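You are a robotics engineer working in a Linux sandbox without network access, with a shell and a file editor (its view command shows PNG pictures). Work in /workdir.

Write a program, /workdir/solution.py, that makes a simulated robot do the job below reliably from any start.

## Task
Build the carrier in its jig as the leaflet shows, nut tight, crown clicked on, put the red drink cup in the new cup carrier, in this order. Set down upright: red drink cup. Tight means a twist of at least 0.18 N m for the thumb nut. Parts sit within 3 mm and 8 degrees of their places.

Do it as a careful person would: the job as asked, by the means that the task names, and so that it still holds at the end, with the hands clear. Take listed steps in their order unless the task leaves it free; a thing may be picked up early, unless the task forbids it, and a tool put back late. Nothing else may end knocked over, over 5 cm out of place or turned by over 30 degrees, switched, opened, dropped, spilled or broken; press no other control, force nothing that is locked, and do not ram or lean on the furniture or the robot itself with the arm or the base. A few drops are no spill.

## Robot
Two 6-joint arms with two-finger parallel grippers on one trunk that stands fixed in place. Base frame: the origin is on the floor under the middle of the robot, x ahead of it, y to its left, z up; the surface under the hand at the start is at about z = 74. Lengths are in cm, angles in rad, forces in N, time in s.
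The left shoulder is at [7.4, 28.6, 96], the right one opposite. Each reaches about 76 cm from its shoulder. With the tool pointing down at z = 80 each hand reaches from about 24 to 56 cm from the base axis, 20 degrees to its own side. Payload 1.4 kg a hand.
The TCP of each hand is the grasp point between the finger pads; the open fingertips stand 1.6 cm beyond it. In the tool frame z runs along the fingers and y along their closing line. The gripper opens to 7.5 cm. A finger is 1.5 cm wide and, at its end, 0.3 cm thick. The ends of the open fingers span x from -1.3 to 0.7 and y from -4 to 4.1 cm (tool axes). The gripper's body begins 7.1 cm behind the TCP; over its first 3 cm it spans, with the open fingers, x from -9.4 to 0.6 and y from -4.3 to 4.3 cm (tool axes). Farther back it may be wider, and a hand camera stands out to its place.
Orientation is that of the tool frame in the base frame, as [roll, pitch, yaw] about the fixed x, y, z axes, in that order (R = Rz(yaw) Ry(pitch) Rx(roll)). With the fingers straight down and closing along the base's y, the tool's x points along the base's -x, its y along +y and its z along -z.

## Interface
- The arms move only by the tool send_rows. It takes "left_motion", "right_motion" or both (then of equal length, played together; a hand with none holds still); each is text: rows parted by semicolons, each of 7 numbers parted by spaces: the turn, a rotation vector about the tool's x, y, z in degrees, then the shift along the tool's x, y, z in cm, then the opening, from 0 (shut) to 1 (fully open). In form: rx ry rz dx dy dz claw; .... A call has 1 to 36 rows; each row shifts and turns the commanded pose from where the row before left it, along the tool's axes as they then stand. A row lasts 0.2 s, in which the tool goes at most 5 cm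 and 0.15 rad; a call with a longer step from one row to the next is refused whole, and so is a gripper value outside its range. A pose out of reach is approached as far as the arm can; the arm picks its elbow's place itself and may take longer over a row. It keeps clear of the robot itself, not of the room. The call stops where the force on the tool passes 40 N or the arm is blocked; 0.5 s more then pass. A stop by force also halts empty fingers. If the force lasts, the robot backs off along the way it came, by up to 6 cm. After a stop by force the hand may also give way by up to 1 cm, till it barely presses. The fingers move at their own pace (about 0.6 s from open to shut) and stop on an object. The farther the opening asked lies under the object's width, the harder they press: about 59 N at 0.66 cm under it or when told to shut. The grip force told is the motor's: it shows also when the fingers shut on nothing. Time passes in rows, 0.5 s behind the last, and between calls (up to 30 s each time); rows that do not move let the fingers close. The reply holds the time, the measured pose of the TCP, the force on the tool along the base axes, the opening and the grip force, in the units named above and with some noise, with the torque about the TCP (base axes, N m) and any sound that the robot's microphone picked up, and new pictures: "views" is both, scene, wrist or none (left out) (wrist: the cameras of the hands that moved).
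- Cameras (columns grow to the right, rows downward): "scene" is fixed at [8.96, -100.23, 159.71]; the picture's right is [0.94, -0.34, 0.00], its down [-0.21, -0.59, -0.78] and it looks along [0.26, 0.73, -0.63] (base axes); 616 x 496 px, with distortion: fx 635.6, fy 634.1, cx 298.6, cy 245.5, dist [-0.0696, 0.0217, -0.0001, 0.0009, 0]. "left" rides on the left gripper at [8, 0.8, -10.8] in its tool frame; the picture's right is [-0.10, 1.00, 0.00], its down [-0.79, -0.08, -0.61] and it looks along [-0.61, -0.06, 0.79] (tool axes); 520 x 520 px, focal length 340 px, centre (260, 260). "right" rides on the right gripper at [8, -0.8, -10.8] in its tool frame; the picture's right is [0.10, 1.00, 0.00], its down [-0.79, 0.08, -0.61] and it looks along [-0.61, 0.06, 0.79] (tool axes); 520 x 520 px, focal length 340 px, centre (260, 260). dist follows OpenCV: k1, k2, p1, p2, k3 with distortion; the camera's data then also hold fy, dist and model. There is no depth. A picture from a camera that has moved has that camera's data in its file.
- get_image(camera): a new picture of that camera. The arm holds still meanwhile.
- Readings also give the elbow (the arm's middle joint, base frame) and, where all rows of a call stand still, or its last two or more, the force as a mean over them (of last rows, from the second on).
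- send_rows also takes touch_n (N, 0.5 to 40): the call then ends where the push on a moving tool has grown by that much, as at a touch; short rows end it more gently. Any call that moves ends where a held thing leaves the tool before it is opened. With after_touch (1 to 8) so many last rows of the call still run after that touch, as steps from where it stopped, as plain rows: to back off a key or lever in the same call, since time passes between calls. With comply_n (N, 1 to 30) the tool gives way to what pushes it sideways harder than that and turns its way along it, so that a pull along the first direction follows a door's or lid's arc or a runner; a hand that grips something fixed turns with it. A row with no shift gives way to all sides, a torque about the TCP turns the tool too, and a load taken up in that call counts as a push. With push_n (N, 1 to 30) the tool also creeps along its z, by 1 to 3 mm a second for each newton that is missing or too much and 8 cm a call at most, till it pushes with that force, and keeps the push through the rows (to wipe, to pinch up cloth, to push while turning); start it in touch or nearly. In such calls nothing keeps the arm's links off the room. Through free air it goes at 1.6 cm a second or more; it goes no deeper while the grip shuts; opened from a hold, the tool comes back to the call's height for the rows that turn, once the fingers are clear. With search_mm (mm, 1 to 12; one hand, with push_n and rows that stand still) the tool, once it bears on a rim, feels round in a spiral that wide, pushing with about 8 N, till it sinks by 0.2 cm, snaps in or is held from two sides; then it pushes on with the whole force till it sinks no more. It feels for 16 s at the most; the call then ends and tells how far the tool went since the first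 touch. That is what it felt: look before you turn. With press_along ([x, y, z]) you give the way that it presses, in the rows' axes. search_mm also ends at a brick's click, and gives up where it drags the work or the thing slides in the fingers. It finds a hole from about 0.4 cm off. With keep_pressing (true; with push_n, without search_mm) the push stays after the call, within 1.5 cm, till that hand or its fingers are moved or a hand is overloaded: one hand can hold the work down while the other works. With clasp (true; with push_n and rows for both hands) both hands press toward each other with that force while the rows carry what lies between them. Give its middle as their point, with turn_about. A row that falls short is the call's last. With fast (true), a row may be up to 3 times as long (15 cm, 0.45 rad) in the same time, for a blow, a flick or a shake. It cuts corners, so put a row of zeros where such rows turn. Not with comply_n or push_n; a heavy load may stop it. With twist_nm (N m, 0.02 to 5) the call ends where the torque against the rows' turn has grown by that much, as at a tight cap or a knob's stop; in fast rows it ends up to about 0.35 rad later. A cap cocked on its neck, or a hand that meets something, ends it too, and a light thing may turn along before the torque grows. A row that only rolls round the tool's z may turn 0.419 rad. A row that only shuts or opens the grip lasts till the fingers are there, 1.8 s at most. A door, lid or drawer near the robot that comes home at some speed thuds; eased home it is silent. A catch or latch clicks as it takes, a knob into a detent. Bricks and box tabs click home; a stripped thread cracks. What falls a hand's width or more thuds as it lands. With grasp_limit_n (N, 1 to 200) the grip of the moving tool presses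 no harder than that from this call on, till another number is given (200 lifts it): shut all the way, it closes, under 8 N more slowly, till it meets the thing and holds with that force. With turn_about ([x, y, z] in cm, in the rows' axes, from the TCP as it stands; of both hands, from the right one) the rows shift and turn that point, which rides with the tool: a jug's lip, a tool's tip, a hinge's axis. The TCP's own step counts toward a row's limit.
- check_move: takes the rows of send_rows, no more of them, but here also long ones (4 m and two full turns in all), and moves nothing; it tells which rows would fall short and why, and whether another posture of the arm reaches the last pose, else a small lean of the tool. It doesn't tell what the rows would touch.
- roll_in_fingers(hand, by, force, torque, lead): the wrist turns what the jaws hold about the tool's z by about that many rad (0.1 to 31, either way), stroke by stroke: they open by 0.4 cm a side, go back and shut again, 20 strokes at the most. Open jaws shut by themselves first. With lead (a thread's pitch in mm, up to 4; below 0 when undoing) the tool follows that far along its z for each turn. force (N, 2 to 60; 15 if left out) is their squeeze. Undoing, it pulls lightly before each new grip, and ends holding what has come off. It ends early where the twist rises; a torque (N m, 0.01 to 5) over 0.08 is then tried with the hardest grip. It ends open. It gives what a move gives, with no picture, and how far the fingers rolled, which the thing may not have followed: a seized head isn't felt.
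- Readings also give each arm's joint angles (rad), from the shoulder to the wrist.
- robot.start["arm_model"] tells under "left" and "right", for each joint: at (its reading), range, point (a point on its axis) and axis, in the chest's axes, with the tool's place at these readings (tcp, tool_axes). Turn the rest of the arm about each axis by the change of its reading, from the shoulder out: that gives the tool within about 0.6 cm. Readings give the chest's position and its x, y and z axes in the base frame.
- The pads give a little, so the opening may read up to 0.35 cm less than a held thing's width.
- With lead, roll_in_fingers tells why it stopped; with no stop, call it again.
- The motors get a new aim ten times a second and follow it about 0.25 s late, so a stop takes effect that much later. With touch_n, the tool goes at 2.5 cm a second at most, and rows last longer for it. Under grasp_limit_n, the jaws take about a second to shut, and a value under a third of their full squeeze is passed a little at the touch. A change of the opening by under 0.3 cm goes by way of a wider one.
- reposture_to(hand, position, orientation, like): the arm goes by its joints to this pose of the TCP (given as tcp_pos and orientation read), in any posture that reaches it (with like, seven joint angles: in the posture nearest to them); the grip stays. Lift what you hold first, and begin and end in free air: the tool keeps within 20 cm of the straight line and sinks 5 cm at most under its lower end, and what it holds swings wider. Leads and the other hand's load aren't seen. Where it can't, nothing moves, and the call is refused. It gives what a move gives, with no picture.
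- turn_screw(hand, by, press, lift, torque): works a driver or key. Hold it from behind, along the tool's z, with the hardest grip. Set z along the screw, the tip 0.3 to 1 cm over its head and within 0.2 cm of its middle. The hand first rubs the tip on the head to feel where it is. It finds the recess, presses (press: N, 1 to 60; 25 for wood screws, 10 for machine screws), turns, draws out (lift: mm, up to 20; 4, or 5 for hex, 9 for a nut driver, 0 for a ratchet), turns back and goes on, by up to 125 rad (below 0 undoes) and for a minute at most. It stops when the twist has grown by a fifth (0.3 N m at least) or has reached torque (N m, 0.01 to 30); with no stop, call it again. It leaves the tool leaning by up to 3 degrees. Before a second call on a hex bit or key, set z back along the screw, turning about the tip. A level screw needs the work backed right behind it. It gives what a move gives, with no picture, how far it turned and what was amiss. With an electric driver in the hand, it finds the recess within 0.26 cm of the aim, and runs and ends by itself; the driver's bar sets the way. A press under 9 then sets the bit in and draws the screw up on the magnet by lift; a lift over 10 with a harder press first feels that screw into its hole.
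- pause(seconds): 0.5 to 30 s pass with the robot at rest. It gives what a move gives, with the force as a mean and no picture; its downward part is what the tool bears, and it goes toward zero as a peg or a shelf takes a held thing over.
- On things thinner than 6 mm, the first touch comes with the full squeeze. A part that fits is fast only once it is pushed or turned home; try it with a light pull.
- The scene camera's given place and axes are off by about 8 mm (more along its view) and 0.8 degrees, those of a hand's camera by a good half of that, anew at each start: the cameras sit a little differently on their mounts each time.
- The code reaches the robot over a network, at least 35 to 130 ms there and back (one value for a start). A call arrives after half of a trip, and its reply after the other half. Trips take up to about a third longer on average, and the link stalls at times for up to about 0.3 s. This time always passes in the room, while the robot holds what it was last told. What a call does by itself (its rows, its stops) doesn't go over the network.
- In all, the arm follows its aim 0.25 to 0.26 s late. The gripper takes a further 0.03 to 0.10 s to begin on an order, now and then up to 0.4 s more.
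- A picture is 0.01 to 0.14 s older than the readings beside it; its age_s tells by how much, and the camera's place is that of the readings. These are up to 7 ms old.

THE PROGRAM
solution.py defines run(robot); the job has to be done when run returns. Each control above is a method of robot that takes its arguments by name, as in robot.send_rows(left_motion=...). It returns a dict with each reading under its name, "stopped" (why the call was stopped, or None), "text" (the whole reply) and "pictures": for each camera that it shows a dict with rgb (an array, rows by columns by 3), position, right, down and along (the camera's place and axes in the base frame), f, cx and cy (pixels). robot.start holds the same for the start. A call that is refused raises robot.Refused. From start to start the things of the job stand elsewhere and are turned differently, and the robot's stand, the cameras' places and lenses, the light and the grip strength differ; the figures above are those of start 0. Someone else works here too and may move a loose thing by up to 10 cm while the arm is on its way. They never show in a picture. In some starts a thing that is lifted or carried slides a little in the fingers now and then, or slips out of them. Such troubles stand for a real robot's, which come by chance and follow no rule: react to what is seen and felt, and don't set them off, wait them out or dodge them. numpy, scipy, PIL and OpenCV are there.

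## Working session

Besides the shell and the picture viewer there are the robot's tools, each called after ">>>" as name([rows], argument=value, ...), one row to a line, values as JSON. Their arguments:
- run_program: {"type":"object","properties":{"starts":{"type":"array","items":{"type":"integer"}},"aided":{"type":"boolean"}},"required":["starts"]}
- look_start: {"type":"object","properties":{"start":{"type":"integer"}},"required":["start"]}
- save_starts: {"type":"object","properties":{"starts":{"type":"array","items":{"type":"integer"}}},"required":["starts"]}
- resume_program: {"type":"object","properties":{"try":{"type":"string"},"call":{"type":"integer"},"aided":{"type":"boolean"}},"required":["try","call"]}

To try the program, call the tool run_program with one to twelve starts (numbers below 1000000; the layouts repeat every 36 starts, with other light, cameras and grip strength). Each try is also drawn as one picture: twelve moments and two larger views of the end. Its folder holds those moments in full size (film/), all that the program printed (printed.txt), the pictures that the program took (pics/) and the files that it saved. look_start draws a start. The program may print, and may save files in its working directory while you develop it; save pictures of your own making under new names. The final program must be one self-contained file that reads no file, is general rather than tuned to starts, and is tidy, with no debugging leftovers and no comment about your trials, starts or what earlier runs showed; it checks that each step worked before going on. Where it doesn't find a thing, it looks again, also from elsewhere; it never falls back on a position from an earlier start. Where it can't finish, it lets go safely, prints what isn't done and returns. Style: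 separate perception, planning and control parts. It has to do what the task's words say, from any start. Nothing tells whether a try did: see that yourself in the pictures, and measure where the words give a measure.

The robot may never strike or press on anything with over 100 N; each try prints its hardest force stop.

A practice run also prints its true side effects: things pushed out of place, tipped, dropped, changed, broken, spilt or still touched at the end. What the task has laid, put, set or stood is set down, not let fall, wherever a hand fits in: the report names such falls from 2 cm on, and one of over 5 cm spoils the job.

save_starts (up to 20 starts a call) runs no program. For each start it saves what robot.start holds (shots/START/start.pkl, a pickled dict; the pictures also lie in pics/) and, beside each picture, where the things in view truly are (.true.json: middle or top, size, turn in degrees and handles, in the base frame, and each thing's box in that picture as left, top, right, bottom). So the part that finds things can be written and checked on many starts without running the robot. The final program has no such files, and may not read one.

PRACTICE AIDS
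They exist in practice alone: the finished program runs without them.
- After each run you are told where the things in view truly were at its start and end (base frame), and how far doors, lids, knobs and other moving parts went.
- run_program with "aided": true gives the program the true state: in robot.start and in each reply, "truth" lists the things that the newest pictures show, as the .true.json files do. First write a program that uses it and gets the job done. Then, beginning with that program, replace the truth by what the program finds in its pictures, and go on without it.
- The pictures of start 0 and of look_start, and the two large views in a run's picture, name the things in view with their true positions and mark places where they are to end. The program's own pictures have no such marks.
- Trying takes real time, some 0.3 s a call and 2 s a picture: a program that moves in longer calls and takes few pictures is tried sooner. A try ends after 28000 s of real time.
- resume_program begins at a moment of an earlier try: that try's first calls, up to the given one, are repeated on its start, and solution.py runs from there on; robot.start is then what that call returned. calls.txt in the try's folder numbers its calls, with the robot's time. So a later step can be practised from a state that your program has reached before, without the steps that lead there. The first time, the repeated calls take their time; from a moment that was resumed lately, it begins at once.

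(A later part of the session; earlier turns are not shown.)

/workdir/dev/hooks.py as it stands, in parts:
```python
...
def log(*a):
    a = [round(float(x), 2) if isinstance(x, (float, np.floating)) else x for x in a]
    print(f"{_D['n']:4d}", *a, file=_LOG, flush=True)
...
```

>>> run_program(starts=[0,1,5,11], aided=true)

```text
start 0: the program ran to its end; ended at 1030 s after 533 calls; force stops 0; side effects: none; picture: runs/017_start0/film.png
truly, at the start (base frame, cm): carrier jig middle [39.5, 0.0, 74.8], turned -90.0 degrees; carrier sole middle [48.9, 32.0, 77.7], turned -93.0 degrees; ballast weight middle [36.6, 32.1, 75.7], turned -93.0 degrees; sensor magnet middle [23.9, 16.4, 75.0], turned 127.0 degrees; sensor magnet middle [29.2, 7.1, 75.0], turned -147.0 degrees; carrier shell middle [48.6, 18.2, 77.2], turned -93.0 degrees; washer middle [38.4, -15.3, 76.2], turned -92.0 degrees; thumb nut middle [27.9, -33.0, 74.8], turned 20.0 degrees; carrier crown middle [47.3, -21.2, 77.0], turned -162.0 degrees; red drink cup middle [42.2, -36.3, 78.1], turned -87.0 degrees; new cup carrier top [47.3, -21.2, 77.8], turned -162.0 degrees; crown parts board middle [45.3, -19.1, 75.0], turned -92.0 degrees; sole parts board middle [43.8, 25.2, 74.6], turned -93.0 degrees
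truly, at the end (base frame, cm): carrier jig middle [39.5, 0.0, 74.8], turned -90.0 degrees; carrier shell middle [39.5, 0.1, 77.6], turned -122.0 degrees; carrier crown middle [39.5, 0.1, 80.0], turned -140.0 degrees; red drink cup middle [39.6, 0.2, 85.0], turned -10.0 degrees; new cup carrier top [39.5, 0.1, 80.8], turned -140.0 degrees; sole parts board middle [43.8, 25.2, 74.6], turned -93.0 degrees; crown parts board middle [45.3, -19.1, 75.0], turned -92.0 degrees

start 1: the program ran to its end; ended at 1087 s after 613 calls; force stops 0; side effects: none; picture: runs/017_start1/film.png
truly, at the start (base frame, cm): carrier jig middle [44.5, 10.0, 74.8], turned -90.0 degrees; carrier sole middle [53.7, 44.6, 77.7], turned -105.0 degrees; ballast weight middle [41.8, 47.3, 75.7], turned -105.0 degrees; sensor magnet middle [30.3, 14.8, 75.0], turned 28.0 degrees; sensor magnet middle [28.6, 28.7, 75.0], turned -100.0 degrees; carrier shell middle [50.5, 31.2, 77.2], turned -105.0 degrees; washer middle [37.5, -6.6, 76.2], turned -85.0 degrees; thumb nut middle [29.2, 6.7, 74.8], turned -139.0 degrees; carrier crown middle [52.1, -8.2, 77.0], turned -77.0 degrees; red drink cup middle [42.5, -26.3, 78.1], turned -169.0 degrees; new cup carrier top [52.1, -8.2, 77.8], turned -77.0 degrees; crown parts board middle [44.8, -9.5, 75.0], turned -85.0 degrees; sole parts board middle [47.3, 39.1, 74.6], turned -105.0 degrees
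truly, at the end (base frame, cm): carrier jig middle [44.5, 10.0, 74.8], turned -90.0 degrees; carrier shell middle [44.5, 10.0, 77.6], turned -141.0 degrees; carrier crown middle [44.5, 10.0, 80.0], turned -38.0 degrees; red drink cup middle [44.8, 10.2, 85.0], turned -167.0 degrees; new cup carrier top [44.5, 10.0, 80.8], turned -38.0 degrees; sole parts board middle [47.3, 39.1, 74.6], turned -105.0 degrees

start 5: the program ran to its end; ended at 1031 s after 548 calls; force stops 0; side effects: none; picture: runs/017_start5/film.png
truly, at the start (base frame, cm): carrier jig middle [49.5, 5.0, 74.8], turned -90.0 degrees; carrier sole middle [55.2, 36.1, 77.7], turned -91.0 degrees; ballast weight middle [42.9, 35.7, 75.7], turned -91.0 degrees; sensor magnet middle [30.9, 37.3, 75.0], turned -141.0 degrees; sensor magnet middle [33.5, 17.9, 75.0], turned -136.0 degrees; carrier shell middle [55.5, 22.3, 77.2], turned -91.0 degrees; washer middle [44.0, -9.3, 76.2], turned -99.0 degrees; thumb nut middle [32.0, -11.5, 74.8], turned -47.0 degrees; carrier crown middle [61.7, -17.2, 77.0], turned 141.0 degrees; red drink cup middle [49.0, -33.1, 78.1], turned 155.0 degrees; new cup carrier top [61.7, -17.2, 77.8], turned 141.0 degrees; crown parts board middle [50.4, -13.9, 75.0], turned -99.0 degrees; sole parts board middle [50.3, 29.1, 74.6], turned -91.0 degrees
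truly, at the end (base frame, cm): carrier jig middle [49.5, 5.0, 74.8], turned -90.0 degrees; carrier shell middle [49.5, 5.0, 77.6], turned -104.0 degrees; carrier crown middle [49.5, 5.0, 80.0], turned 173.0 degrees; red drink cup middle [49.9, 5.0, 85.0], turned -124.0 degrees; new cup carrier top [49.5, 5.0, 80.8], turned 173.0 degrees; sole parts board middle [50.3, 29.1, 74.6], turned -91.0 degrees

start 11: the program ran to its end; ended at 1026 s after 556 calls; force stops 0; side effects: none; picture: runs/017_start11/film.png
truly, at the start (base frame, cm): carrier jig middle [44.5, -5.0, 74.8], turned -90.0 degrees; carrier sole middle [55.9, 26.3, 77.7], turned -99.0 degrees; ballast weight middle [43.7, 27.7, 75.7], turned -99.0 degrees; sensor magnet middle [31.8, 11.1, 75.0], turned 61.0 degrees; sensor magnet middle [27.7, -12.9, 75.0], turned 170.0 degrees; carrier shell middle [54.2, 12.6, 77.2], turned -99.0 degrees; washer middle [39.7, -19.4, 76.2], turned -98.0 degrees; thumb nut middle [27.2, -27.8, 74.8], turned -92.0 degrees; carrier crown middle [46.9, -30.9, 77.0], turned -89.0 degrees; red drink cup middle [50.8, -45.9, 78.1], turned 133.0 degrees; new cup carrier top [46.9, -30.9, 77.8], turned -89.0 degrees; crown parts board middle [46.1, -23.9, 75.0], turned -98.0 degrees; sole parts board middle [50.1, 20.1, 74.6], turned -99.0 degrees
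truly, at the end (base frame, cm): carrier jig middle [44.5, -5.0, 74.8], turned -90.0 degrees; carrier sole middle [45.3, -5.0, 77.7], turned -92.0 degrees; carrier shell middle [44.4, -5.0, 77.6], turned -108.0 degrees; carrier crown middle [44.4, -5.0, 80.0], turned -52.0 degrees; red drink cup middle [44.6, -4.8, 85.0], turned -155.0 degrees; new cup carrier top [44.4, -5.0, 80.8], turned -52.0 degrees; crown parts board middle [46.1, -23.9, 75.0], turned -98.0 degrees; sole parts board middle [50.1, 20.1, 74.6], turned -99.0 degrees
```

```bash
cd /workdir; cat > dev/sum.sh <<'E'
for d in /workdir/runs/$1_start${2:-*}; do echo "## ${d##*/}"; awk '
/=====/ && !/over/ {printf "%s| %s %s ", (h?"x" h " ":""), $1, $3; h=0}
/ hover /{h++}
/ move /{printf "%s ", substr($(NF-2),1,1) int($NF)}
/ released / || / clicked / || / tight /{s=$0; sub(/^ *[0-9]+ /,"",s); gsub(/ +/," ",s); sub(/released /,"",s); printf "%s ", s}
/TROUBLE|STOPPED|lost|relay|tied False|SOUND|Error|END|flip|NOTE/{s=$0; gsub(/ +/," ",s); printf "{%s} ", substr(s,1,90)}
END{print ""}' $d/log.txt; done
E
bash dev/sum.sh 017
```

```text
## 017_start0
{ 7 lost crown board} | 20 sole l3 [ 0.47 -0.05 0.55] 0.16 x3 | 69 ballast l3 [-0.54 -0.48 0.44] 0.22 x1 | 101 magnet l3 [-0.39 0.47 1.03] 0.31 x1 | 134 magnet r8 [-0.76 -0.92 2.23] 0.39 x1 | 168 shell l3 [-0.63 -0.25 -0.03] 0.18 x1 | 197 washer r3 [-0.22 -1.24 2.25] 0.28 x1 | 229 nut r3 [-0.91 -0.88 8.12] 0.89 x2 | 266 tighten tight [-0.57 -0.67 -0.38] | 461 crown r19 [0.75 0.05 2.07] 0.2 x1 | 489 click { 493 SOUND {'heard': 'snap'}} clicked [0.08 0.06 1.24] 0.35 | 502 cup r8 [ 0.16 0.06 -1.15] 1.86 { 533 END clock 1030 real 1122} 
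## 017_start1
{ 7 lost sole board} | 20 sole l8 [-0.67 0.22 0.27] 0.22 x1 | 49 ballast l3 [-0.38 0.31 0.3 ] 0.2 x1 | 82 magnet l3 [-0.02 -0.88 1.74] 1.71 x5 | 153 magnet l3 [-0.04 -0.23 1.67] 1.14 x3 | 200 shell l3 [-0.53 -0.59 -0.33] 0.22 x1 | 233 washer l3 { 236 TROUBLE the washer is not as it was} l3 { 254 TROUBLE the fingers missed the washer} l3 { 264 lost crown board} [-0.22 0.21 1.68] 0.47 x1 | 290 nut l3 [-0.53 -0.46 7.43] 0.23 x1 | 322 tighten tight [-0.48 0.17 -0.22] | 522 crown r19 [0.45 0.14 2.86] 0.18 x2 | 566 click { 571 SOUND {'heard': 'snap'}} clicked [ 0.07 -0.01 1.45] 0.3 | 579 cup r19 [1.44 1.33 2.4 ] 0.43 { 613 END clock 1087 real 1199} 
## 017_start11
| 20 sole l18 [ 0.09 -0.4 0.5 ] 0.06 x1 | 53 ballast l13 [-0.23 -0.42 0.22] 0.28 x1 | 85 magnet r8 [ 1.09 -0.39 2.35] 0.85 x2 | 128 magnet r3 [ 0.07 -0.77 1.64] 0.78 x1 | 159 shell l8 [-0.98 -0.77 0.51] 0.24 x1 | 193 washer r3 [ 0.45 -0.4 1.42] 0.4 x3 | 242 nut r3 [-0.26 0.28 7.12] 0.34 x1 | 273 tighten tight [ 0.61 -0.39 -0.25] | 479 crown r19 [-0.01 0.67 2.44] 0.32 x1 | 510 click { 513 SOUND {'heard': 'snap'}} clicked [0.14 0.21 1.26] 0.36 | 522 cup r8 [0.73 0.78 2.44] 0.22 { 556 END clock 1026 real 1151} 
## 017_start5
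| 20 sole l8 [0.28 0.23 0.57] 0.15 x2 | 54 ballast l3 [-0.46 0.87 0.45] 0.3 x1 | 87 magnet l8 [-0.68 0.86 1.8 ] 0.32 x1 | 120 magnet l3 [-0.34 -1.37 2.69] 0.38 x1 | 151 shell l8 [ 0.63 -0.18 0.22] 0.08 x1 | 188 washer { 188 relay right [35. 0. 74.]} l3 [-0.07 -0.14 1.13] 0.23 x1 | 243 nut l8 [-1.27 1.02 7.59] 0.83 x2 | 285 tighten tight [-1.11 0.35 0.32] | 460 crown r20 [0.6 0.06 2.81] 0.36 x2 | 502 click { 506 SOUND {'heard': 'snap'}} clicked [ 0.21 -0.02 1.13] 0.56 | 515 cup r19 [3.62 0.28 0.42] 1.58 { 548 END clock 1031 real 1103} 
```

```bash
cd /workdir; for s in 0 5; do grep "twist\|stroke\|push\|tight " runs/017_start$s/log.txt | tail -n 34 | cut -c1-110 | tr -s ' ' | tr '\n' ';'; echo; echo; done; grep "crown true" runs/017_start0/log.txt | tail -n 3 | cut -c1-200
```

```text
 428 twist -24.06 -0.01 -0.91 2.56; 429 twist -32.06 -0.01 -1.09 2.56; 430 twist -40.06 0.0 -1.13 2.56; 431 twist -48.06 -0.04 -1.11 2.56; 432 twist -56.06 0.02 -1.05 2.56; 433 twist -64.06 0.0 -1.06 2.56; 434 twist -72.06 -0.02 -0.75 2.56; 435 twist -80.06 -0.01 -0.83 2.56; 436 twist -88.06 0.02 -1.01 2.56; 437 twist -96.06 -0.02 -0.68 2.56; 442 stroke [-1.11 -0.88 0.48] 2.48 [-6.1 4.2 1. ]; 443 twist -0.06 0.01 -1.05 2.48; 444 twist -8.06 0.03 -1.16 2.48; 445 twist -16.06 0.05 -1.45 2.48; 446 twist -24.06 0.11 -1.87 2.48; 447 twist -25.78 0.09 -1.66 2.48; 448 twist -27.64 0.12 -1.75 2.48; 449 twist -29.29 0.18 -2.16 2.48; 450 twist -30.79 0.19 -1.98 2.48; 451 twist -32.29 0.17 -2.25 2.48; 452 twist -33.79 0.21 -2.3 2.48; 453 twist -35.29 0.27 -2.52 2.48; 454 twist -36.79 0.24 -2.45 2.48; 455 twist -38.29 0.3 -2.6 2.48; 456 twist -39.79 0.31 -2.88 2.48; 457 twist -41.29 0.33 -3.03 2.48; 458 twist -42.79 0.39 -3.19 2.48; 461 tight [-0.57 -0.67 -0.38]; 494 push [-1.1 1.2 9.3] [-2.17 1.51 -1.96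] chest axes: [[1.0, 0.0, 0.0001], [0.0, 1.0, 0.0], [-0.0001, 0.0; 495 push [ 0.9 -0.2 16. ] [-2.15 1.49 -3. ] chest axes: [[1.0, 0.0, 0.0002], [0.0, 1.0, 0.0], [-0.0002, 0.0; 496 push [ 2.9 -0.8 20.9] [-2.44 0.88 -3.94] chest axes: [[1.0, 0.0, 0.0002], [0.0, 1.0, 0.0], [-0.0002, 0.0; 497 push [-1.8 0.8 23.3] [-2.39 1.28 -5.5 ] chest axes: [[1.0, 0.0, 0.0003], [0.0, 1.0, 0.0], [-0.0003, 0.0; 498 push [-2.2 1.4 29.3] [-2.77 1.63 -7.4 ] chest axes: [[1.0, 0.0, 0.0004], [0.0, 1.0, 0.0], [-0.0004, 0.0; 499 push [ 1.6 -2.9 31.9] [ -5.17 2.64 -12.55] chest axes: [[1.0, 0.0, 0.0004], [0.0, 1.0, 0.0], [-0.0004, ;

 417 twist 0.01; 422 stroke [-1.73 -0.74 1.52] 2.47 [ 4.2 -3.5 0.5]; 423 twist 0.0; 429 stroke [-1.7 -0.74 1.13] 2.42 [-5.2 2.9 1.7]; 430 twist 11.44 -0.01 -1.42 2.42; 431 twist 3.44 0.0 -1.27 2.42; 432 twist -4.56 0.0 -1.51 2.42; 433 twist -12.56 0.02 -1.49 2.42; 434 twist -20.56 -0.03 -1.16 2.42; 435 twist -28.56 0.02 -1.45 2.42; 436 twist -36.56 0.0 -1.52 2.42; 437 twist -44.56 0.02 -1.36 2.42; 438 twist -52.56 -0.01 -1.67 2.42; 439 twist -60.56 -0.01 -1.5 2.42; 440 twist -68.56 0.01 -1.36 2.42; 441 twist -76.56 0.05 -1.67 2.42; 442 twist -84.56 0.09 -1.97 2.42; 448 stroke [-1.75 0.03 1.02] 2.57 [ 3.7 -3.1 -0.1]; 449 twist 11.44 0.11 -2.22 2.57; 450 twist 9.72 0.21 -1.99 2.57; 451 twist 8.22 0.24 -2.22 2.57; 452 twist 6.72 0.23 -2.63 2.57; 453 twist 5.22 0.22 -2.8 2.57; 454 twist 3.72 0.21 -2.63 2.57; 455 twist 2.22 0.24 -2.86 2.57; 456 twist 0.72 0.3 -2.8 2.57; 457 twist -0.78 0.36 -3.2 2.57; 460 tight [-1.11 0.35 0.32]; 507 push [ 4.4 -2.5 4.5] [ 2.03 -0.15 -3.61] chest axes: [[1.0, 0.0, 0.0001], [0.0, 1.0, 0.0], [-0.0001, 0.0; 508 push [-2. 1.4 5.7] [ 1.57 0.09 -4.94] chest axes: [[1.0, 0.0, 0.0001], [0.0, 1.0, 0.0], [-0.0001, 0.0; 509 push [ 4.8 -2.2 13.1] [ 1.25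 -0.68 -4.9 ] chest axes: [[1.0, 0.0, 0.0002], [0.0, 1.0, 0.0], [-0.0002, 0.0; 510 push [ 1.9 -1. 16.3] [ 1.12 -0.61 -6.87] chest axes: [[1.0, 0.0, 0.0002], [0.0, 1.0, 0.0], [-0.0002, 0.0; 511 push [ 4. -2.1 21.5] [-0.58 -0.7 -9.01] chest axes: [[1.0, 0.0, 0.0003], [0.0, 1.0, 0.0001], [-0.0003, ; 512 push [-2.2 1.5 23. ] [ 0.05 -1.06 -9.8 ] chest axes: [[1.0, 0.0, 0.0004], [0.0, 1.0, 0.0001], [-0.0004, ;

 489   look r jig sold she cro | crown true [0.1 0.1 6.1] y-50.0 t0 est [0.14 0.1  6.11] y19.7 t0.2
 492   look l jig crod she cro | crown true [0.1 0.1 6.1] y-50.0 t0 est [0.13 0.09 6.13] y19.7 t0.3
 502   look l jig crod she cro | crown true [0.  0.1 6. ] y-50.0 t0 est [0.07 0.11 6.03] y19.7 t0.3
```

View /workdir/runs/017_start5/film.png

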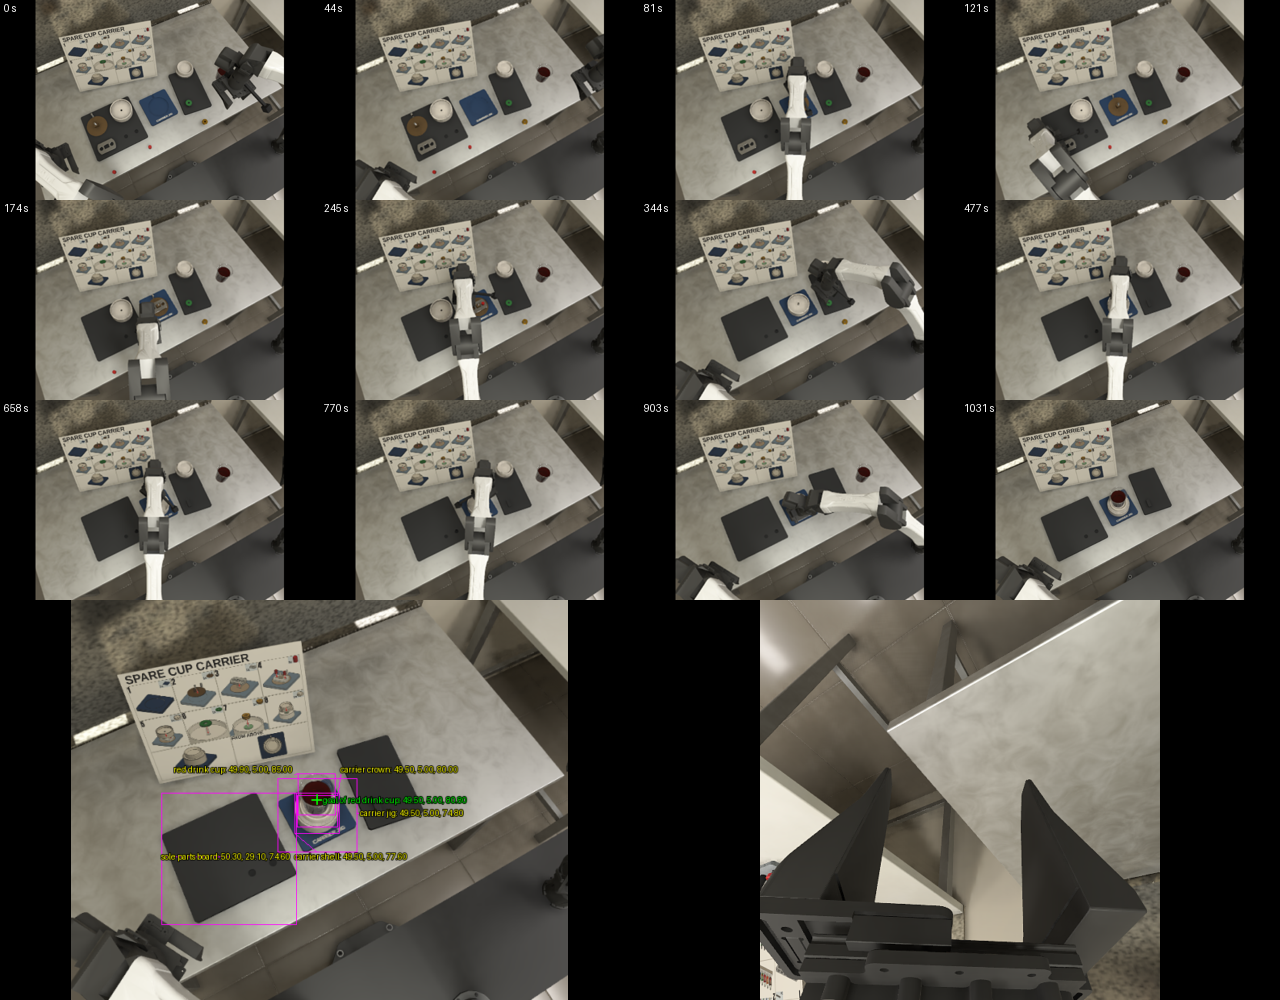

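```bash
cd /workdir; cat > dev/lg.sh <<'E'
# lg.sh run start from to
awk -v a=$3 -v b=$4 '$1>=a && $1<=b' /workdir/runs/$1_start$2/log.txt | grep -v "${5:-settle\|orient}" | sed 's/look \(.\) .*| [a-z 12]* true/\1 T/; s/ y[-0-9.]* t/ t/g' | tr -s ' ' | sed 's/\[ /[/g; s/ \]/]/g' | cut -c1-110
E
bash dev/lg.sh 017 5 528 548; echo; bash dev/lg.sh 017 1 97 153; echo;  bash dev/lg.sh 017 1 233 264
```

```text
 528 r T [-1.2 -38. 5.7] t3 est [-0.22 -38.3 5.49] t4.1
 530 r T [-0.2 -0.4 15.1] t2 est [-0.06 -0.3 14.92] t1.1
 532 r T [-0.7 -0.4 12.1] t1 est [-0.54 -0.25 11.89] t2.0
 532 ===== over cup clock 1002 real 1066
 534 r T [-0.4 -0.1 11.6] t2 est [-0.3 0. 11.42] t1.2
 539 hover [3.94 2.07 21.12] [1. 0.6 -2.7]
 540 lowered [3. 1.33 6.37] [4.7 4.1 -0.8]
 541 r T [0.3 -0.1 11.7] t4 est [0.4 0.04 11.49] t0.7
 541 seen [3.9 0.77 6.45]
 542 down [3.05 0.74 -0.32] [0.5 -0.5 4.4]
 543 r T [0.3 -0.2 11.1] t4 est [0.39 0.04 10.93] t0.7
 543 seen [3.66 0.76 0.79]
 547 r T [0.4 0. 11.] t0 est [0.36 -0.07 10.89] t1.6
 547 released [3.62 0.28 0.42] 1.58
 547 tied True
 548 END clock 1031 real 1103

 97 l T [0.3 -2.9 7.5] t2 est [0.34 -2.92 7.37] t1.1
 99 l T [-0.5 -2.3 4.8] t1 est [-0.43 -2.37 4.64] t1.0
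 99 ===== over magnet 1 clock 186 real 194
 101 l T [-0.2 -2.5 4.3] t1 est [-0.12 -2.54 4.14] t0.7
 106 hover [-0.1 1.04 13.25] [-0.9 -1.1 -2.]
 107 lowered [2.32 -0.55 7.89] [-0.4 0.1 3.9]
 108 l T [0.2 -2.6 3.6] t1 est [0.23 -2.66 3.46] t0.2
 108 seen [2.45 -0.7 8.28]
 111 l T [0.2 -2.6 4.2] t1 est [0.22 -2.68 4.13] t0.3
 116 hover [0.46 -1.27 13.95] [4.8 -3.5 -0.3]
 117 lowered [0.95 -0.43 7.71] [-0.2 -1. 2.3]
 118 l T [0.1 -2.6 3.6] t1 est [0.16 -2.64 3.47] t0.8
 118 seen [1.83 -0.47 8.51]
 121 l T [0. -2.5 4.2] t1 est [0.03 -2.56 4.15] t0.2
 126 hover [-2.13 1.84 10.21] [-3.4 2.1 0.1]
 127 lowered [3.28 -0.99 8.34] [-3.4 2.6 1.5]
 128 l T [0.3 -2.7 3.6] t1 est [0.38 -2.69 3.51] t0.6
 128 seen [3.99 -1. 8.86]
 131 l T [0.2 -2.7 4.5] t1 est [0.27 -2.73 4.46] t0.5
 135 hover [0.47 1.13 12.7] [0.2 -0.5 -3.3]
 136 lowered [0.88 0.4 7.98] [-0.1 0.1 0.6]
 137 l T [0. -2.6 3.5] t1 est [0.03 -2.62 3.4] t0.4
 137 seen [0.32 -0.32 7.87]
 140 l T [0. -2.6 4.2] t1 est [-0.01 -2.6 4.19] t0.4
 145 hover [-1.12 -0.23 13.22] [4.4 -3.3 -0.6]
 146 lowered [-1.12 -0.21 7.13] [-0.6 0.7 1.6]
 147 l T [-0.1 -2.5 3.4] t1 est [-0.06 -2.58 3.31] t0.4
 147 seen [-0.61 0.07 6.99]
 148 down [3.06 -1.85 4.6] [-4.7 3.3 0.7]
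 149 l T [0.2 -2.7 3.1] t1 est [0.24 -2.8 3.01] t0.7
 149 seen [1.87 -1.71 3.99]
 153 l T [0.2 -2.7 2.6] t0 est [0.11 -2.73 2.78] t1.7
 153 released [-0.02 -0.88 1.74] 1.71
 153 tied True
 153 ===== magnet 2 clock 262 real 273
 153 move magnet 2 left 1.95 3.0

 233 l T [0. -0.1 3.6] t0 est [-0.02 -0.15 3.58] t0.2
 233 released [-0.53 -0.59 -0.33] 0.22
 233 tied True
 233 ===== washer clock 389 real 400
 233 move washer left 2.45 3.0
 235 l T [-7. -16.6 2.2] t0 est [-6.97 -16.73 2.21] t0.0
 236 l T [-7. -16.6 2.2] t0 est [-6.95 -16.73 2.22] t0.0
 236 TROUBLE the washer is not as it was
 240 l T [-7. -16.6 2.2] t0 est [-6.71 -17.03 1.55] t0.9
 240 move washer left 3.12 3.0
 242 l T [-7. -16.6 2.2] t0 est [-6.95 -16.77 2.22] t0.0
 244 l T [-7. -16.6 2.2] t0 est [-6.96 -16.76 2.22] t0.0
 246 l T [-7. -16.6 2.2] t0 est [-6.96 -16.76 2.22] t0.0
 253 l T [-7. -16.6 2.2] t0 est [-6.96 -16.75 2.21] t0.0
 253 before grip [0.62 -1.14 3.55] [0.4 0.4 1.5]
 254 gripped 3.97 [-0.7 2.1 1.9]
 254 TROUBLE the fingers missed the washer
 258 l T [-6.9 -16.3 2.2] t0 est [-6.68 -16.6 1.8] t1.2
 258 move washer left 2.47 3.0
 260 l T [-6.9 -16.3 2.2] t0 est [-6.77 -16.37 2.24] t0.1
 262 l T [-6.9 -16.3 2.2] t0 est [-6.76 -16.37 2.23] t0.1
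 264 lost crown board
 264 l T [-6.9 -16.3 2.2] t0 est [-6.75 -16.37 2.22] t0.1
```

```bash
cd /workdir; wc src/*.py; cat src/10_geometry.py src/20_parts.py
```

```text
  181   939  7199 src/10_geometry.py
  200  1215 10528 src/20_parts.py
  235  1502 12328 src/30_vision.py
  180   860  7999 src/40_estimate.py
  247  1620 14275 src/45_sight.py
  249  1774 13651 src/50_plan.py
  149   827  7658 src/60_arm.py
  376  1813 17176 src/70_job.py
 1817 10550 90814 total
import itertools
from dataclasses import dataclass, field

import cv2
import numpy as np
from scipy.spatial.transform import Rotation

# ======================================================================================
# Geometry (cm, rad; a pose is a 4 x 4 matrix)
# ======================================================================================

HANDS = ("left", "right")
X, Y, Z = np.eye(3)
DEG = np.pi / 180
DOWN = np.diag([-1.0, 1.0, -1.0])


def skew(v):
    return np.array([[0, -v[2], v[1]], [v[2], 0, -v[0]], [-v[1], v[0], 0]])


def rot(v):
    """Rotation matrix of a rotation vector."""
    angle = np.sqrt(v[0] * v[0] + v[1] * v[1] + v[2] * v[2])
    if angle < 1e-12:
        return np.eye(3)
    k = skew(np.asarray(v) / angle)
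    return np.eye(3) + np.sin(angle) * k + (1 - np.cos(angle)) * k @ k


def rotvec(matrix):
    return Rotation.from_matrix(matrix[..., :3, :3]).as_rotvec()


def pose(position=(0, 0, 0), turn=None):
    result = np.eye(4)
    result[:3, 3] = position
    if turn is not None:
        result[:3, :3] = turn
    return result


def inverse(t):
    return pose(-t[:3, :3].T @ t[:3, 3], t[:3, :3].T)


def apply(t, points):
    """Points moved by a pose; by a stack of poses, a stack of them."""
    return np.asarray(points) @ np.swapaxes(t[..., :3, :3], -1, -2) + (t[:3, 3] if t.ndim == 2 else t[:, None, :3, 3])


def shifted(t, shift):
    result = t.copy()
    result[..., :3, 3] += shift
    return result


def spun(t, angle):
    """The pose turned about its own z."""
    return t @ pose(turn=rot(angle * Z))


def nudged(t, twist):
    """The pose turned about its own origin by twist[:3] and shifted by twist[3:]."""
    return pose(t[:3, 3] + twist[3:], rot(twist[:3]) @ t[:3, :3])


def twist_between(a, b):
    return np.r_[rotvec(b[:3, :3] @ a[:3, :3].T), b[:3, 3] - a[:3, 3]]


def unit(v):
    return v / np.maximum(np.linalg.norm(v, axis=-1, keepdims=True), 1e-9)


def heading(t):
    return np.arctan2(t[1, 0], t[0, 0])


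def lean(t):
    """Angle between a pose's z and the vertical."""
    return np.arccos(np.clip(t[2, 2], -1, 1))


def wrap(angle, period=2 * np.pi):
    return (angle + period / 2) % period - period / 2


def gap(a, b):
    """Level distance between two poses."""
    return np.hypot(*(a[:2, 3] - b[:2, 3]))


def pointing(yaw, pitch=0.0):
    """Tool axes: fingers down, swung toward the heading yaw by pitch."""
    return rot(yaw * Z) @ rot(-pitch * Y) @ DOWN


class Kinematics:
    """One arm: a turntable, three parallel hinges, then the wrist's yaw and roll."""

    JOINTS = [0, 1, 3, 4, 5, 6]
    SQUARE = np.array([0, 0, np.pi / 2, np.pi / 2, np.pi / 2, 0])
    BALLS = np.array([(9.4, 0, -10.8, 1.3), (0, 0, 0, 3.6), (-7.7, 3.8, -6.6, 3.3), (-7.7, -3.8, -6.6, 3.3),
                      (-2.2, 2.5, -5, 4.8), (-2.2, -2.5, -5, 4.8)])

    def __init__(self, start, hand):
        model, chest = start["arm_model"][hand], np.array(start["chest position"])
        self.zero = np.array(model["at"])[self.JOINTS]
        self.low, self.high = np.array(model["range"])[self.JOINTS].T
        self.points = np.array(model["point"])[self.JOINTS] + chest
        self.axes = unit(np.array(model["axis"])[self.JOINTS])
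        self.twists = [np.vstack([np.c_[skew(axis), np.cross(point, axis)], np.zeros(4)])
                       for axis, point in zip(self.axes, self.points)]
        axes = Rotation.from_matrix(np.array(model["tool_axes"]).T).as_matrix()
        self.tool = pose(model["tcp"] + chest, axes)
        tool, axes, points = self.chain(self.SQUARE)
        self.base = points[0] * [1, 1, 0]
        self.signs = np.sign([axes[0, 2], 1, 1, 1, axes[4, 0], axes[5, 2]])
        wrist = np.array([points[5, 0], points[5, 1], points[4, 2]])
        self.wrist = apply(inverse(tool), wrist)
        plane = lambda v: v[0] + 1j * v[2]
        self.shoulder = plane(points[1] - self.base)
        self.upper, self.fore = plane(points[2] - points[1]), plane(points[3] - points[2])
        self.neck = plane(wrist - points[3])

    def links(self, q):
        """How each link is moved, from the turntable out, at one set of joint angles or a stack of them."""
        moves = [np.eye(4)]
        for twist, angle in zip(self.twists, np.moveaxis(q - self.zero, -1, 0)[..., None, None]):
            moves.append(moves[-1] @ (np.eye(4) + np.sin(angle) * twist + (1 - np.cos(angle)) * (twist @ twist)))
        return moves[1:]

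    def forward(self, q):
        return self.links(q)[-1] @ self.tool

    def chain(self, q):
        """The tool's pose, and the direction and a point of each joint's axis."""
        moves = self.links(q)
        return (moves[-1] @ self.tool, np.array([move[:3, :3] @ axis for move, axis in zip(moves, self.axes)]),
                np.array([apply(move, point) for move, point in zip(moves, self.points)]))

    def jacobian(self, q, point=None):
        """Turn and shift (of the TCP, or of a point that rides with it) per joint angle."""
        tool, axes, points = self.chain(q)
        point = tool[:3, 3] if point is None else point
        return np.vstack([axes.T, np.cross(axes, point - points).T])

    def solve(self, poses):
        """Joint angles for one pose or a stack of them; nan where it is too far."""
        turn = poses[..., :3, :3]
        wrist = poses[..., :3, 3] + turn @ self.wrist - self.base
        swing = np.arctan2(wrist[..., 1], wrist[..., 0])
        cos, sin = np.cos(swing)[..., None], np.sin(swing)[..., None]
        turn = turn @ DOWN
        ahead, across = cos * turn[..., 0, :] + sin * turn[..., 1, :], cos * turn[..., 1, :] - sin * turn[..., 0, :]
        pitch = np.arctan2(ahead[..., 2], turn[..., 2, 2])
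        yaw = -np.arcsin(np.clip(across[..., 2], -1, 1))
        roll = np.arctan2(across[..., 0], across[..., 1])
        span = np.hypot(wrist[..., 0], wrist[..., 1]) + 1j * wrist[..., 2]
        span = span - self.shoulder - self.neck * np.exp(-1j * pitch)
        a, b = abs(self.upper), abs(self.fore)
        with np.errstate(invalid="ignore"):
            bend = np.arccos((abs(span) ** 2 - a * a - b * b) / (2 * a * b))
            elbow = bend + np.angle(self.fore / self.upper)
            shoulder = -np.angle(span / (self.upper + self.fore * np.exp(-1j * elbow)))
        angles = np.stack([swing, shoulder, elbow, pitch - shoulder - elbow, yaw, roll], -1)
        return self.SQUARE + angles * self.signs

    def room(self, q):
        """Angle left to the nearest joint limit; a stretched elbow counts as a limit."""
        low = np.maximum(self.low, [-1.7, -1.0, 0.36, -9, 0.6, -9])
        high = np.minimum(self.high, [1.7, 9, 2.7, 9, 2.54, 9])
        return np.nan_to_num(np.minimum(q - low, high - q).min(-1), nan=-1.0)

    def body_gap(self, tools):
        """How far the gripper stays from the robot's own deck and this arm's pedestal."""
        balls = apply(tools, self.BALLS[:, :3])
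        deck = np.hypot(np.maximum(balls[..., 0] - 16.0, 0), np.maximum(abs(balls[..., 2] - 83.4) - 1.7, 0))
        pedestal = np.linalg.norm((balls - self.base)[..., :2], axis=-1) - 5.7 + np.maximum(balls[..., 2] - 103, 0)
        return (np.minimum(deck, pedestal) - self.BALLS[:, 3]).min(-1)


# ======================================================================================
# What the parts and the gripper look like
# ======================================================================================

TABLE = 74.0


class Outline:
    """A convex level contour: points on it, their outward normals, and bounding lines."""

    def __init__(self, points, normals, at, radius=None, corners=()):
        self.points, self.normals, self.at, self.radius = points + at, normals, np.array(at, float), radius
        self.corners = corners
        angles = np.arange(24) * 15 * DEG
        self.sides = np.c_[np.cos(angles), np.sin(angles)]
        self.reach = (self.points @ self.sides.T).max(0)


def circle(radius, at=(0, 0)):
    count = int(np.clip(radius * 20, 20, 72))
    angles = (np.arange(count) + 0.5) * 2 * np.pi / count
    normals = np.c_[np.cos(angles), np.sin(angles)]
    return Outline(radius * normals, normals, at, radius)


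def box(length, width, at=(0, 0), corner=0.0):
    points, normals = [], []
    for normal, half, side in (((1, 0), length / 2, width), ((0, 1), width / 2, length)):
        count = int(np.clip(side * 4, 3, 22))
        along = ((np.arange(count) + 0.5) / count - 0.5) * (side - 2 * corner)
        row = half * np.array(normal) + along[:, None] * normal[::-1]
        points += [row, -row]
        normals += [np.tile(normal, (count, 1)), -np.tile(normal, (count, 1))]
    corners = [] if corner else [np.array(signs) * (length, width) / 2 for signs in itertools.product((-1, 1), repeat=2)]
    return Outline(np.vstack(points), np.vstack(normals).astype(float), at, corners=corners)


def cut_circle(radius, width):
    """A circle with two flats that face along x."""
    arcs, flats = circle(radius), box(width, 2 * np.sqrt(radius ** 2 - width ** 2 / 4))
    on_arc, on_flat = abs(arcs.points[:, 0]) < width / 2, flats.normals[:, 0] != 0
    return Outline(np.vstack([arcs.points[on_arc], flats.points[on_flat]]),
                   np.vstack([arcs.normals[on_arc], flats.normals[on_flat]]), (0, 0))


@dataclass
class Solid:
    """An outline drawn up from one height to another, growing by flare on the way.

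    tone tells how its inside differs from what surrounds it in a picture."""
    outline: Outline
    bottom: float
    top: float
    tone: str = None
    holes: tuple = ()
    flare: float = 0.0
    creases: bool = True
    weight: float = 1.0
    clear: bool = False

    def __post_init__(self):
        slope = self.flare / (self.top - self.bottom)
        sides = np.c_[self.outline.sides, np.full(len(self.outline.sides), -slope)]
        self.slope = slope
        self.normals = np.vstack([sides, Z, -Z])
        self.offsets = np.r_[self.outline.reach - slope * self.bottom, self.top, -self.bottom]

    def depth(self, points):
        """How far points lie inside it (below zero: outside)."""
        depth = (self.offsets - points @ self.normals.T).min(-1)
        for hole in self.holes:
            depth = np.minimum(depth, -(hole.offsets - points @ hole.normals.T)[..., :-2].min(-1)
                               + 9 * (points[..., 2] < hole.bottom - 1e-3))
        return depth

    def span(self, points, rays, margin):
        """Where the lines from points along rays enter and leave it."""
        left, rate = self.offsets + margin - points @ self.normals.T, rays @ self.normals.T
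        at = left / np.where(abs(rate) < 1e-9, 1e-9, rate)
        return np.where(rate < 0, at, 0).max(1), np.where(rate >= 0, at, 1e3).min(1)

    def hides(self, points, eye):
        rays = unit(eye - points)
        enter, leave = self.span(points, rays, -0.05)
        length = leave - enter
        for hole in self.holes:
            hole_enter, hole_leave = hole.span(points, rays, 0.03)
            length -= np.maximum(np.minimum(leave, hole_leave) - np.maximum(enter, hole_enter), 0)
        return length > 0.03

    def contours(self, eye):
        """Its edges as seen from eye: (points, tangents, outward directions, tone, weight)."""
        outline, found = self.outline, []
        for z, up in ((self.bottom, -1), (self.top, 1)):
            points, tangents, side = self.rim(z)
            cap_shows, side_shows = (eye[2] - z) * up > 0, ((eye - points) * side).sum(1) > 0
            profile, crease = side_shows != cap_shows, side_shows & cap_shows & self.creases
            out = side + up * Z
            found.append((points[profile], tangents[profile], out[profile], self.tone, 1.0))
            found.append((points[crease], tangents[crease], out[crease], "any", 0.4))
            for hole in self.holes:
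                if cap_shows and hole.bottom <= z <= hole.top and hole.tone:
                    points, tangents, side = hole.rim(z)
                    keep = np.ones(len(points), bool)
                    for other in self.holes:
                        keep &= (other is hole) | (other.depth(points - up * 0.2 * Z) < -0.05)
                    found.append((points[keep], tangents[keep], side[keep], hole.tone, -0.7))
        count = int(np.clip((self.top - self.bottom) * 3.5, 0, 10))
        rises = (np.arange(count) + 0.5) / max(count, 1) * (self.top - self.bottom)
        for corner in outline.corners:
            faces = np.sign(corner) * (eye[:2] - outline.at - corner) > 0
            if faces[0] != faces[1]:
                points = np.r_[outline.at + corner, self.bottom] + rises[:, None] * Z
                out = np.r_[np.sign(corner), 0]
                found.append((points, np.tile(Z, (count, 1)), np.tile(out, (count, 1)), self.tone, 1.0))
        if outline.radius:
            toward = eye[:2] - outline.at
            cosine = (outline.radius + self.slope * (eye[2] - self.bottom)) / max(np.hypot(*toward), 1e-6)
            for sign in (-1, 1) if abs(cosine) < 0.97 else ():
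                out = rot((np.arctan2(toward[1], toward[0]) + sign * np.arccos(cosine)) * Z) @ X
                tangent = Z + self.slope * out
                points = np.r_[outline.at, self.bottom] + outline.radius * out + rises[:, None] * tangent
                found.append((points, np.tile(tangent, (count, 1)), np.tile(out, (count, 1)), self.tone, 1.0))
        return [(*contour[:4], contour[4] * self.weight) for contour in found if self.tone]

    def rim(self, z):
        outline, count = self.outline, len(self.outline.points)
        points = np.c_[outline.points + outline.normals * self.slope * (z - self.bottom), np.full(count, z)]
        tangents = np.c_[-outline.normals[:, 1], outline.normals[:, 0], np.zeros(count)]
        return points, tangents, np.c_[outline.normals, np.full(count, -self.slope)]


@dataclass
class Shape:
    """A part, with its origin in the middle of its underside. Turned by period it looks the same."""
    solids: list
    radius: float
    height: float
    period: float = 0.0
    colour: str = None

    @property
    def flat(self):
        """The jig and the boards, on which other things lie."""
        return self.radius > 7


SHAPES = {
    "jig": Shape([Solid(box(15.02, 15.02, corner=1.0), 0.15, 1.5, "blue", (
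        Solid(circle(5.2), 1.2, 1.5, "dark"), Solid(box(2.4, 1.05, (6.3, 0)), 1.2, 1.5)))],
        7.5, 1.5, np.pi / 2, "blue"),
    "sole board": Shape([Solid(box(24, 26, corner=0.8), 0, 1.2, "dark", creases=False)], 13, 1.2, np.pi),
    "crown board": Shape([Solid(box(24, 15, corner=0.8), 0, 1.2, "dark", creases=False)], 10, 1.2, np.pi),
    "sole": Shape([Solid(circle(5.04), 0.27, 0.35, "brown", creases=False),
                   Solid(box(1.57, 2.16), 0.4, 2.63, "any", weight=0.6),
                   Solid(circle(0.4), 2.65, 5.0, "any", creases=False),
                   Solid(box(0.7, 0.8, (5.35, 0)), 0.2, 0.4, "any", creases=False, weight=0.7),
                   Solid(box(0.96, 0.8, (6.15, 0)), 0.2, 2.33, "any", weight=0.6)], 5.0, 5.1, 2 * np.pi, "brown"),
    "ballast": Shape([Solid(cut_circle(4.32, 5.22), 0.05, 0.95, "any", (
        Solid(circle(0.855, (0, 2.62)), 0, 1.0, "any"), Solid(circle(0.855, (0, -2.62)), 0, 1.0, "any"),
        Solid(box(1.74, 2.34), 0, 1.0, "any")))], 4.3, 1.0, np.pi),
    "magnet": Shape([Solid(circle(0.79), 0.1, 1.91, "red", creases=False)], 0.8, 2.0, colour="red"),
    "shell": Shape([Solid(circle(5.355), 0.1, 4.0, "light", (
        Solid(circle(4.96), 2.5, 4.0, "any"), Solid(circle(4.96), 0, 2.25))),
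        Solid(circle(4.96), 2.25, 2.54, "none", (Solid(circle(0.44), 2.25, 2.54, "dark"),), creases=False)], 5.36, 4.0),
    "washer": Shape([Solid(circle(1.6), 0.06, 0.34, "green", (Solid(circle(0.47), 0, 0.4, "any"),), creases=False)],
                    1.6, 0.4, colour="green"),
    "nut": Shape([Solid(circle(0.8), 0, 0.62),
                  Solid(circle(1.365), 0.62, 1.56, "gold", (Solid(circle(0.43), 0, 1.6, "any"),), creases=False)],
                 1.35, 1.6, colour="gold"),
    "crown": Shape([Solid(circle(4.89), 0.1, 1.42, "light"),
                    Solid(circle(4.13), 1.42, 3.6, "any", (Solid(circle(3.0), 2.6, 3.6, "any", flare=0.78),), flare=-0.1),
                    Solid(circle(3.0), 2.4, 2.6, "any", creases=False, weight=0.6)], 4.89, 3.6),
    "cup": Shape([Solid(circle(2.85), 0.25, 6.0, "dark", flare=0.5, creases=False),
                  Solid(circle(4.12), 8.09, 8.15, "dark", (Solid(circle(3.6), 8, 9),), creases=False, weight=0.7),
                  Solid(circle(3.5), 6.0, 8.1, None, (Solid(circle(3.4), 6.0, 8.1, flare=0.25),), flare=0.35, clear=True)],
                 3.85, 8.2, colour="red"),
}

# The right hand's camera and the contours of its fingers, in tool axes; the left hand is its mirror image.
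# A contour runs from the finger's outer base over its tip to its inner base; y counts from the pad.
CAMERA = pose((7.97, -0.78, -10.77), Rotation.from_matrix(np.array(
    [[0.0975, 0.9952, 0.0], [-0.7869, 0.0772, -0.6122], [-0.6093, 0.0596, 0.7907]]).T).as_matrix())
FINGERS = np.array([
    [(0.57, -2.31, -4.89), (0.54, -0.71, -0.99), (0.43, -0.26, 1.95), (0.46, 0.04, 1.75),
     (-0.57, 0.04, 1.75), (-1.96, 0.01, 0.42), (-4.43, -0.13, -2.67)],
    [(0.61, 2.51, -5.24), (0.57, 0.80, -1.0), (0.41, 0.41, 1.99), (0.48, 0.06, 1.71),
     (-0.56, 0.05, 1.68), (-1.96, 0.05, 0.07), (-4.34, 0.19, -2.75)]])
FULL_OPENING = 7.5


def camera_mount(hand):
    return CAMERA if hand == "right" else np.diag([1, -1, 1, 1]) @ CAMERA @ np.diag([-1, 1, 1, 1])


def finger_contours(hand, width):
    contours = FINGERS + np.array([-1, 1])[:, None, None] * width / 2 * Y
    return contours if hand == "right" else contours * [1, -1, 1]
```

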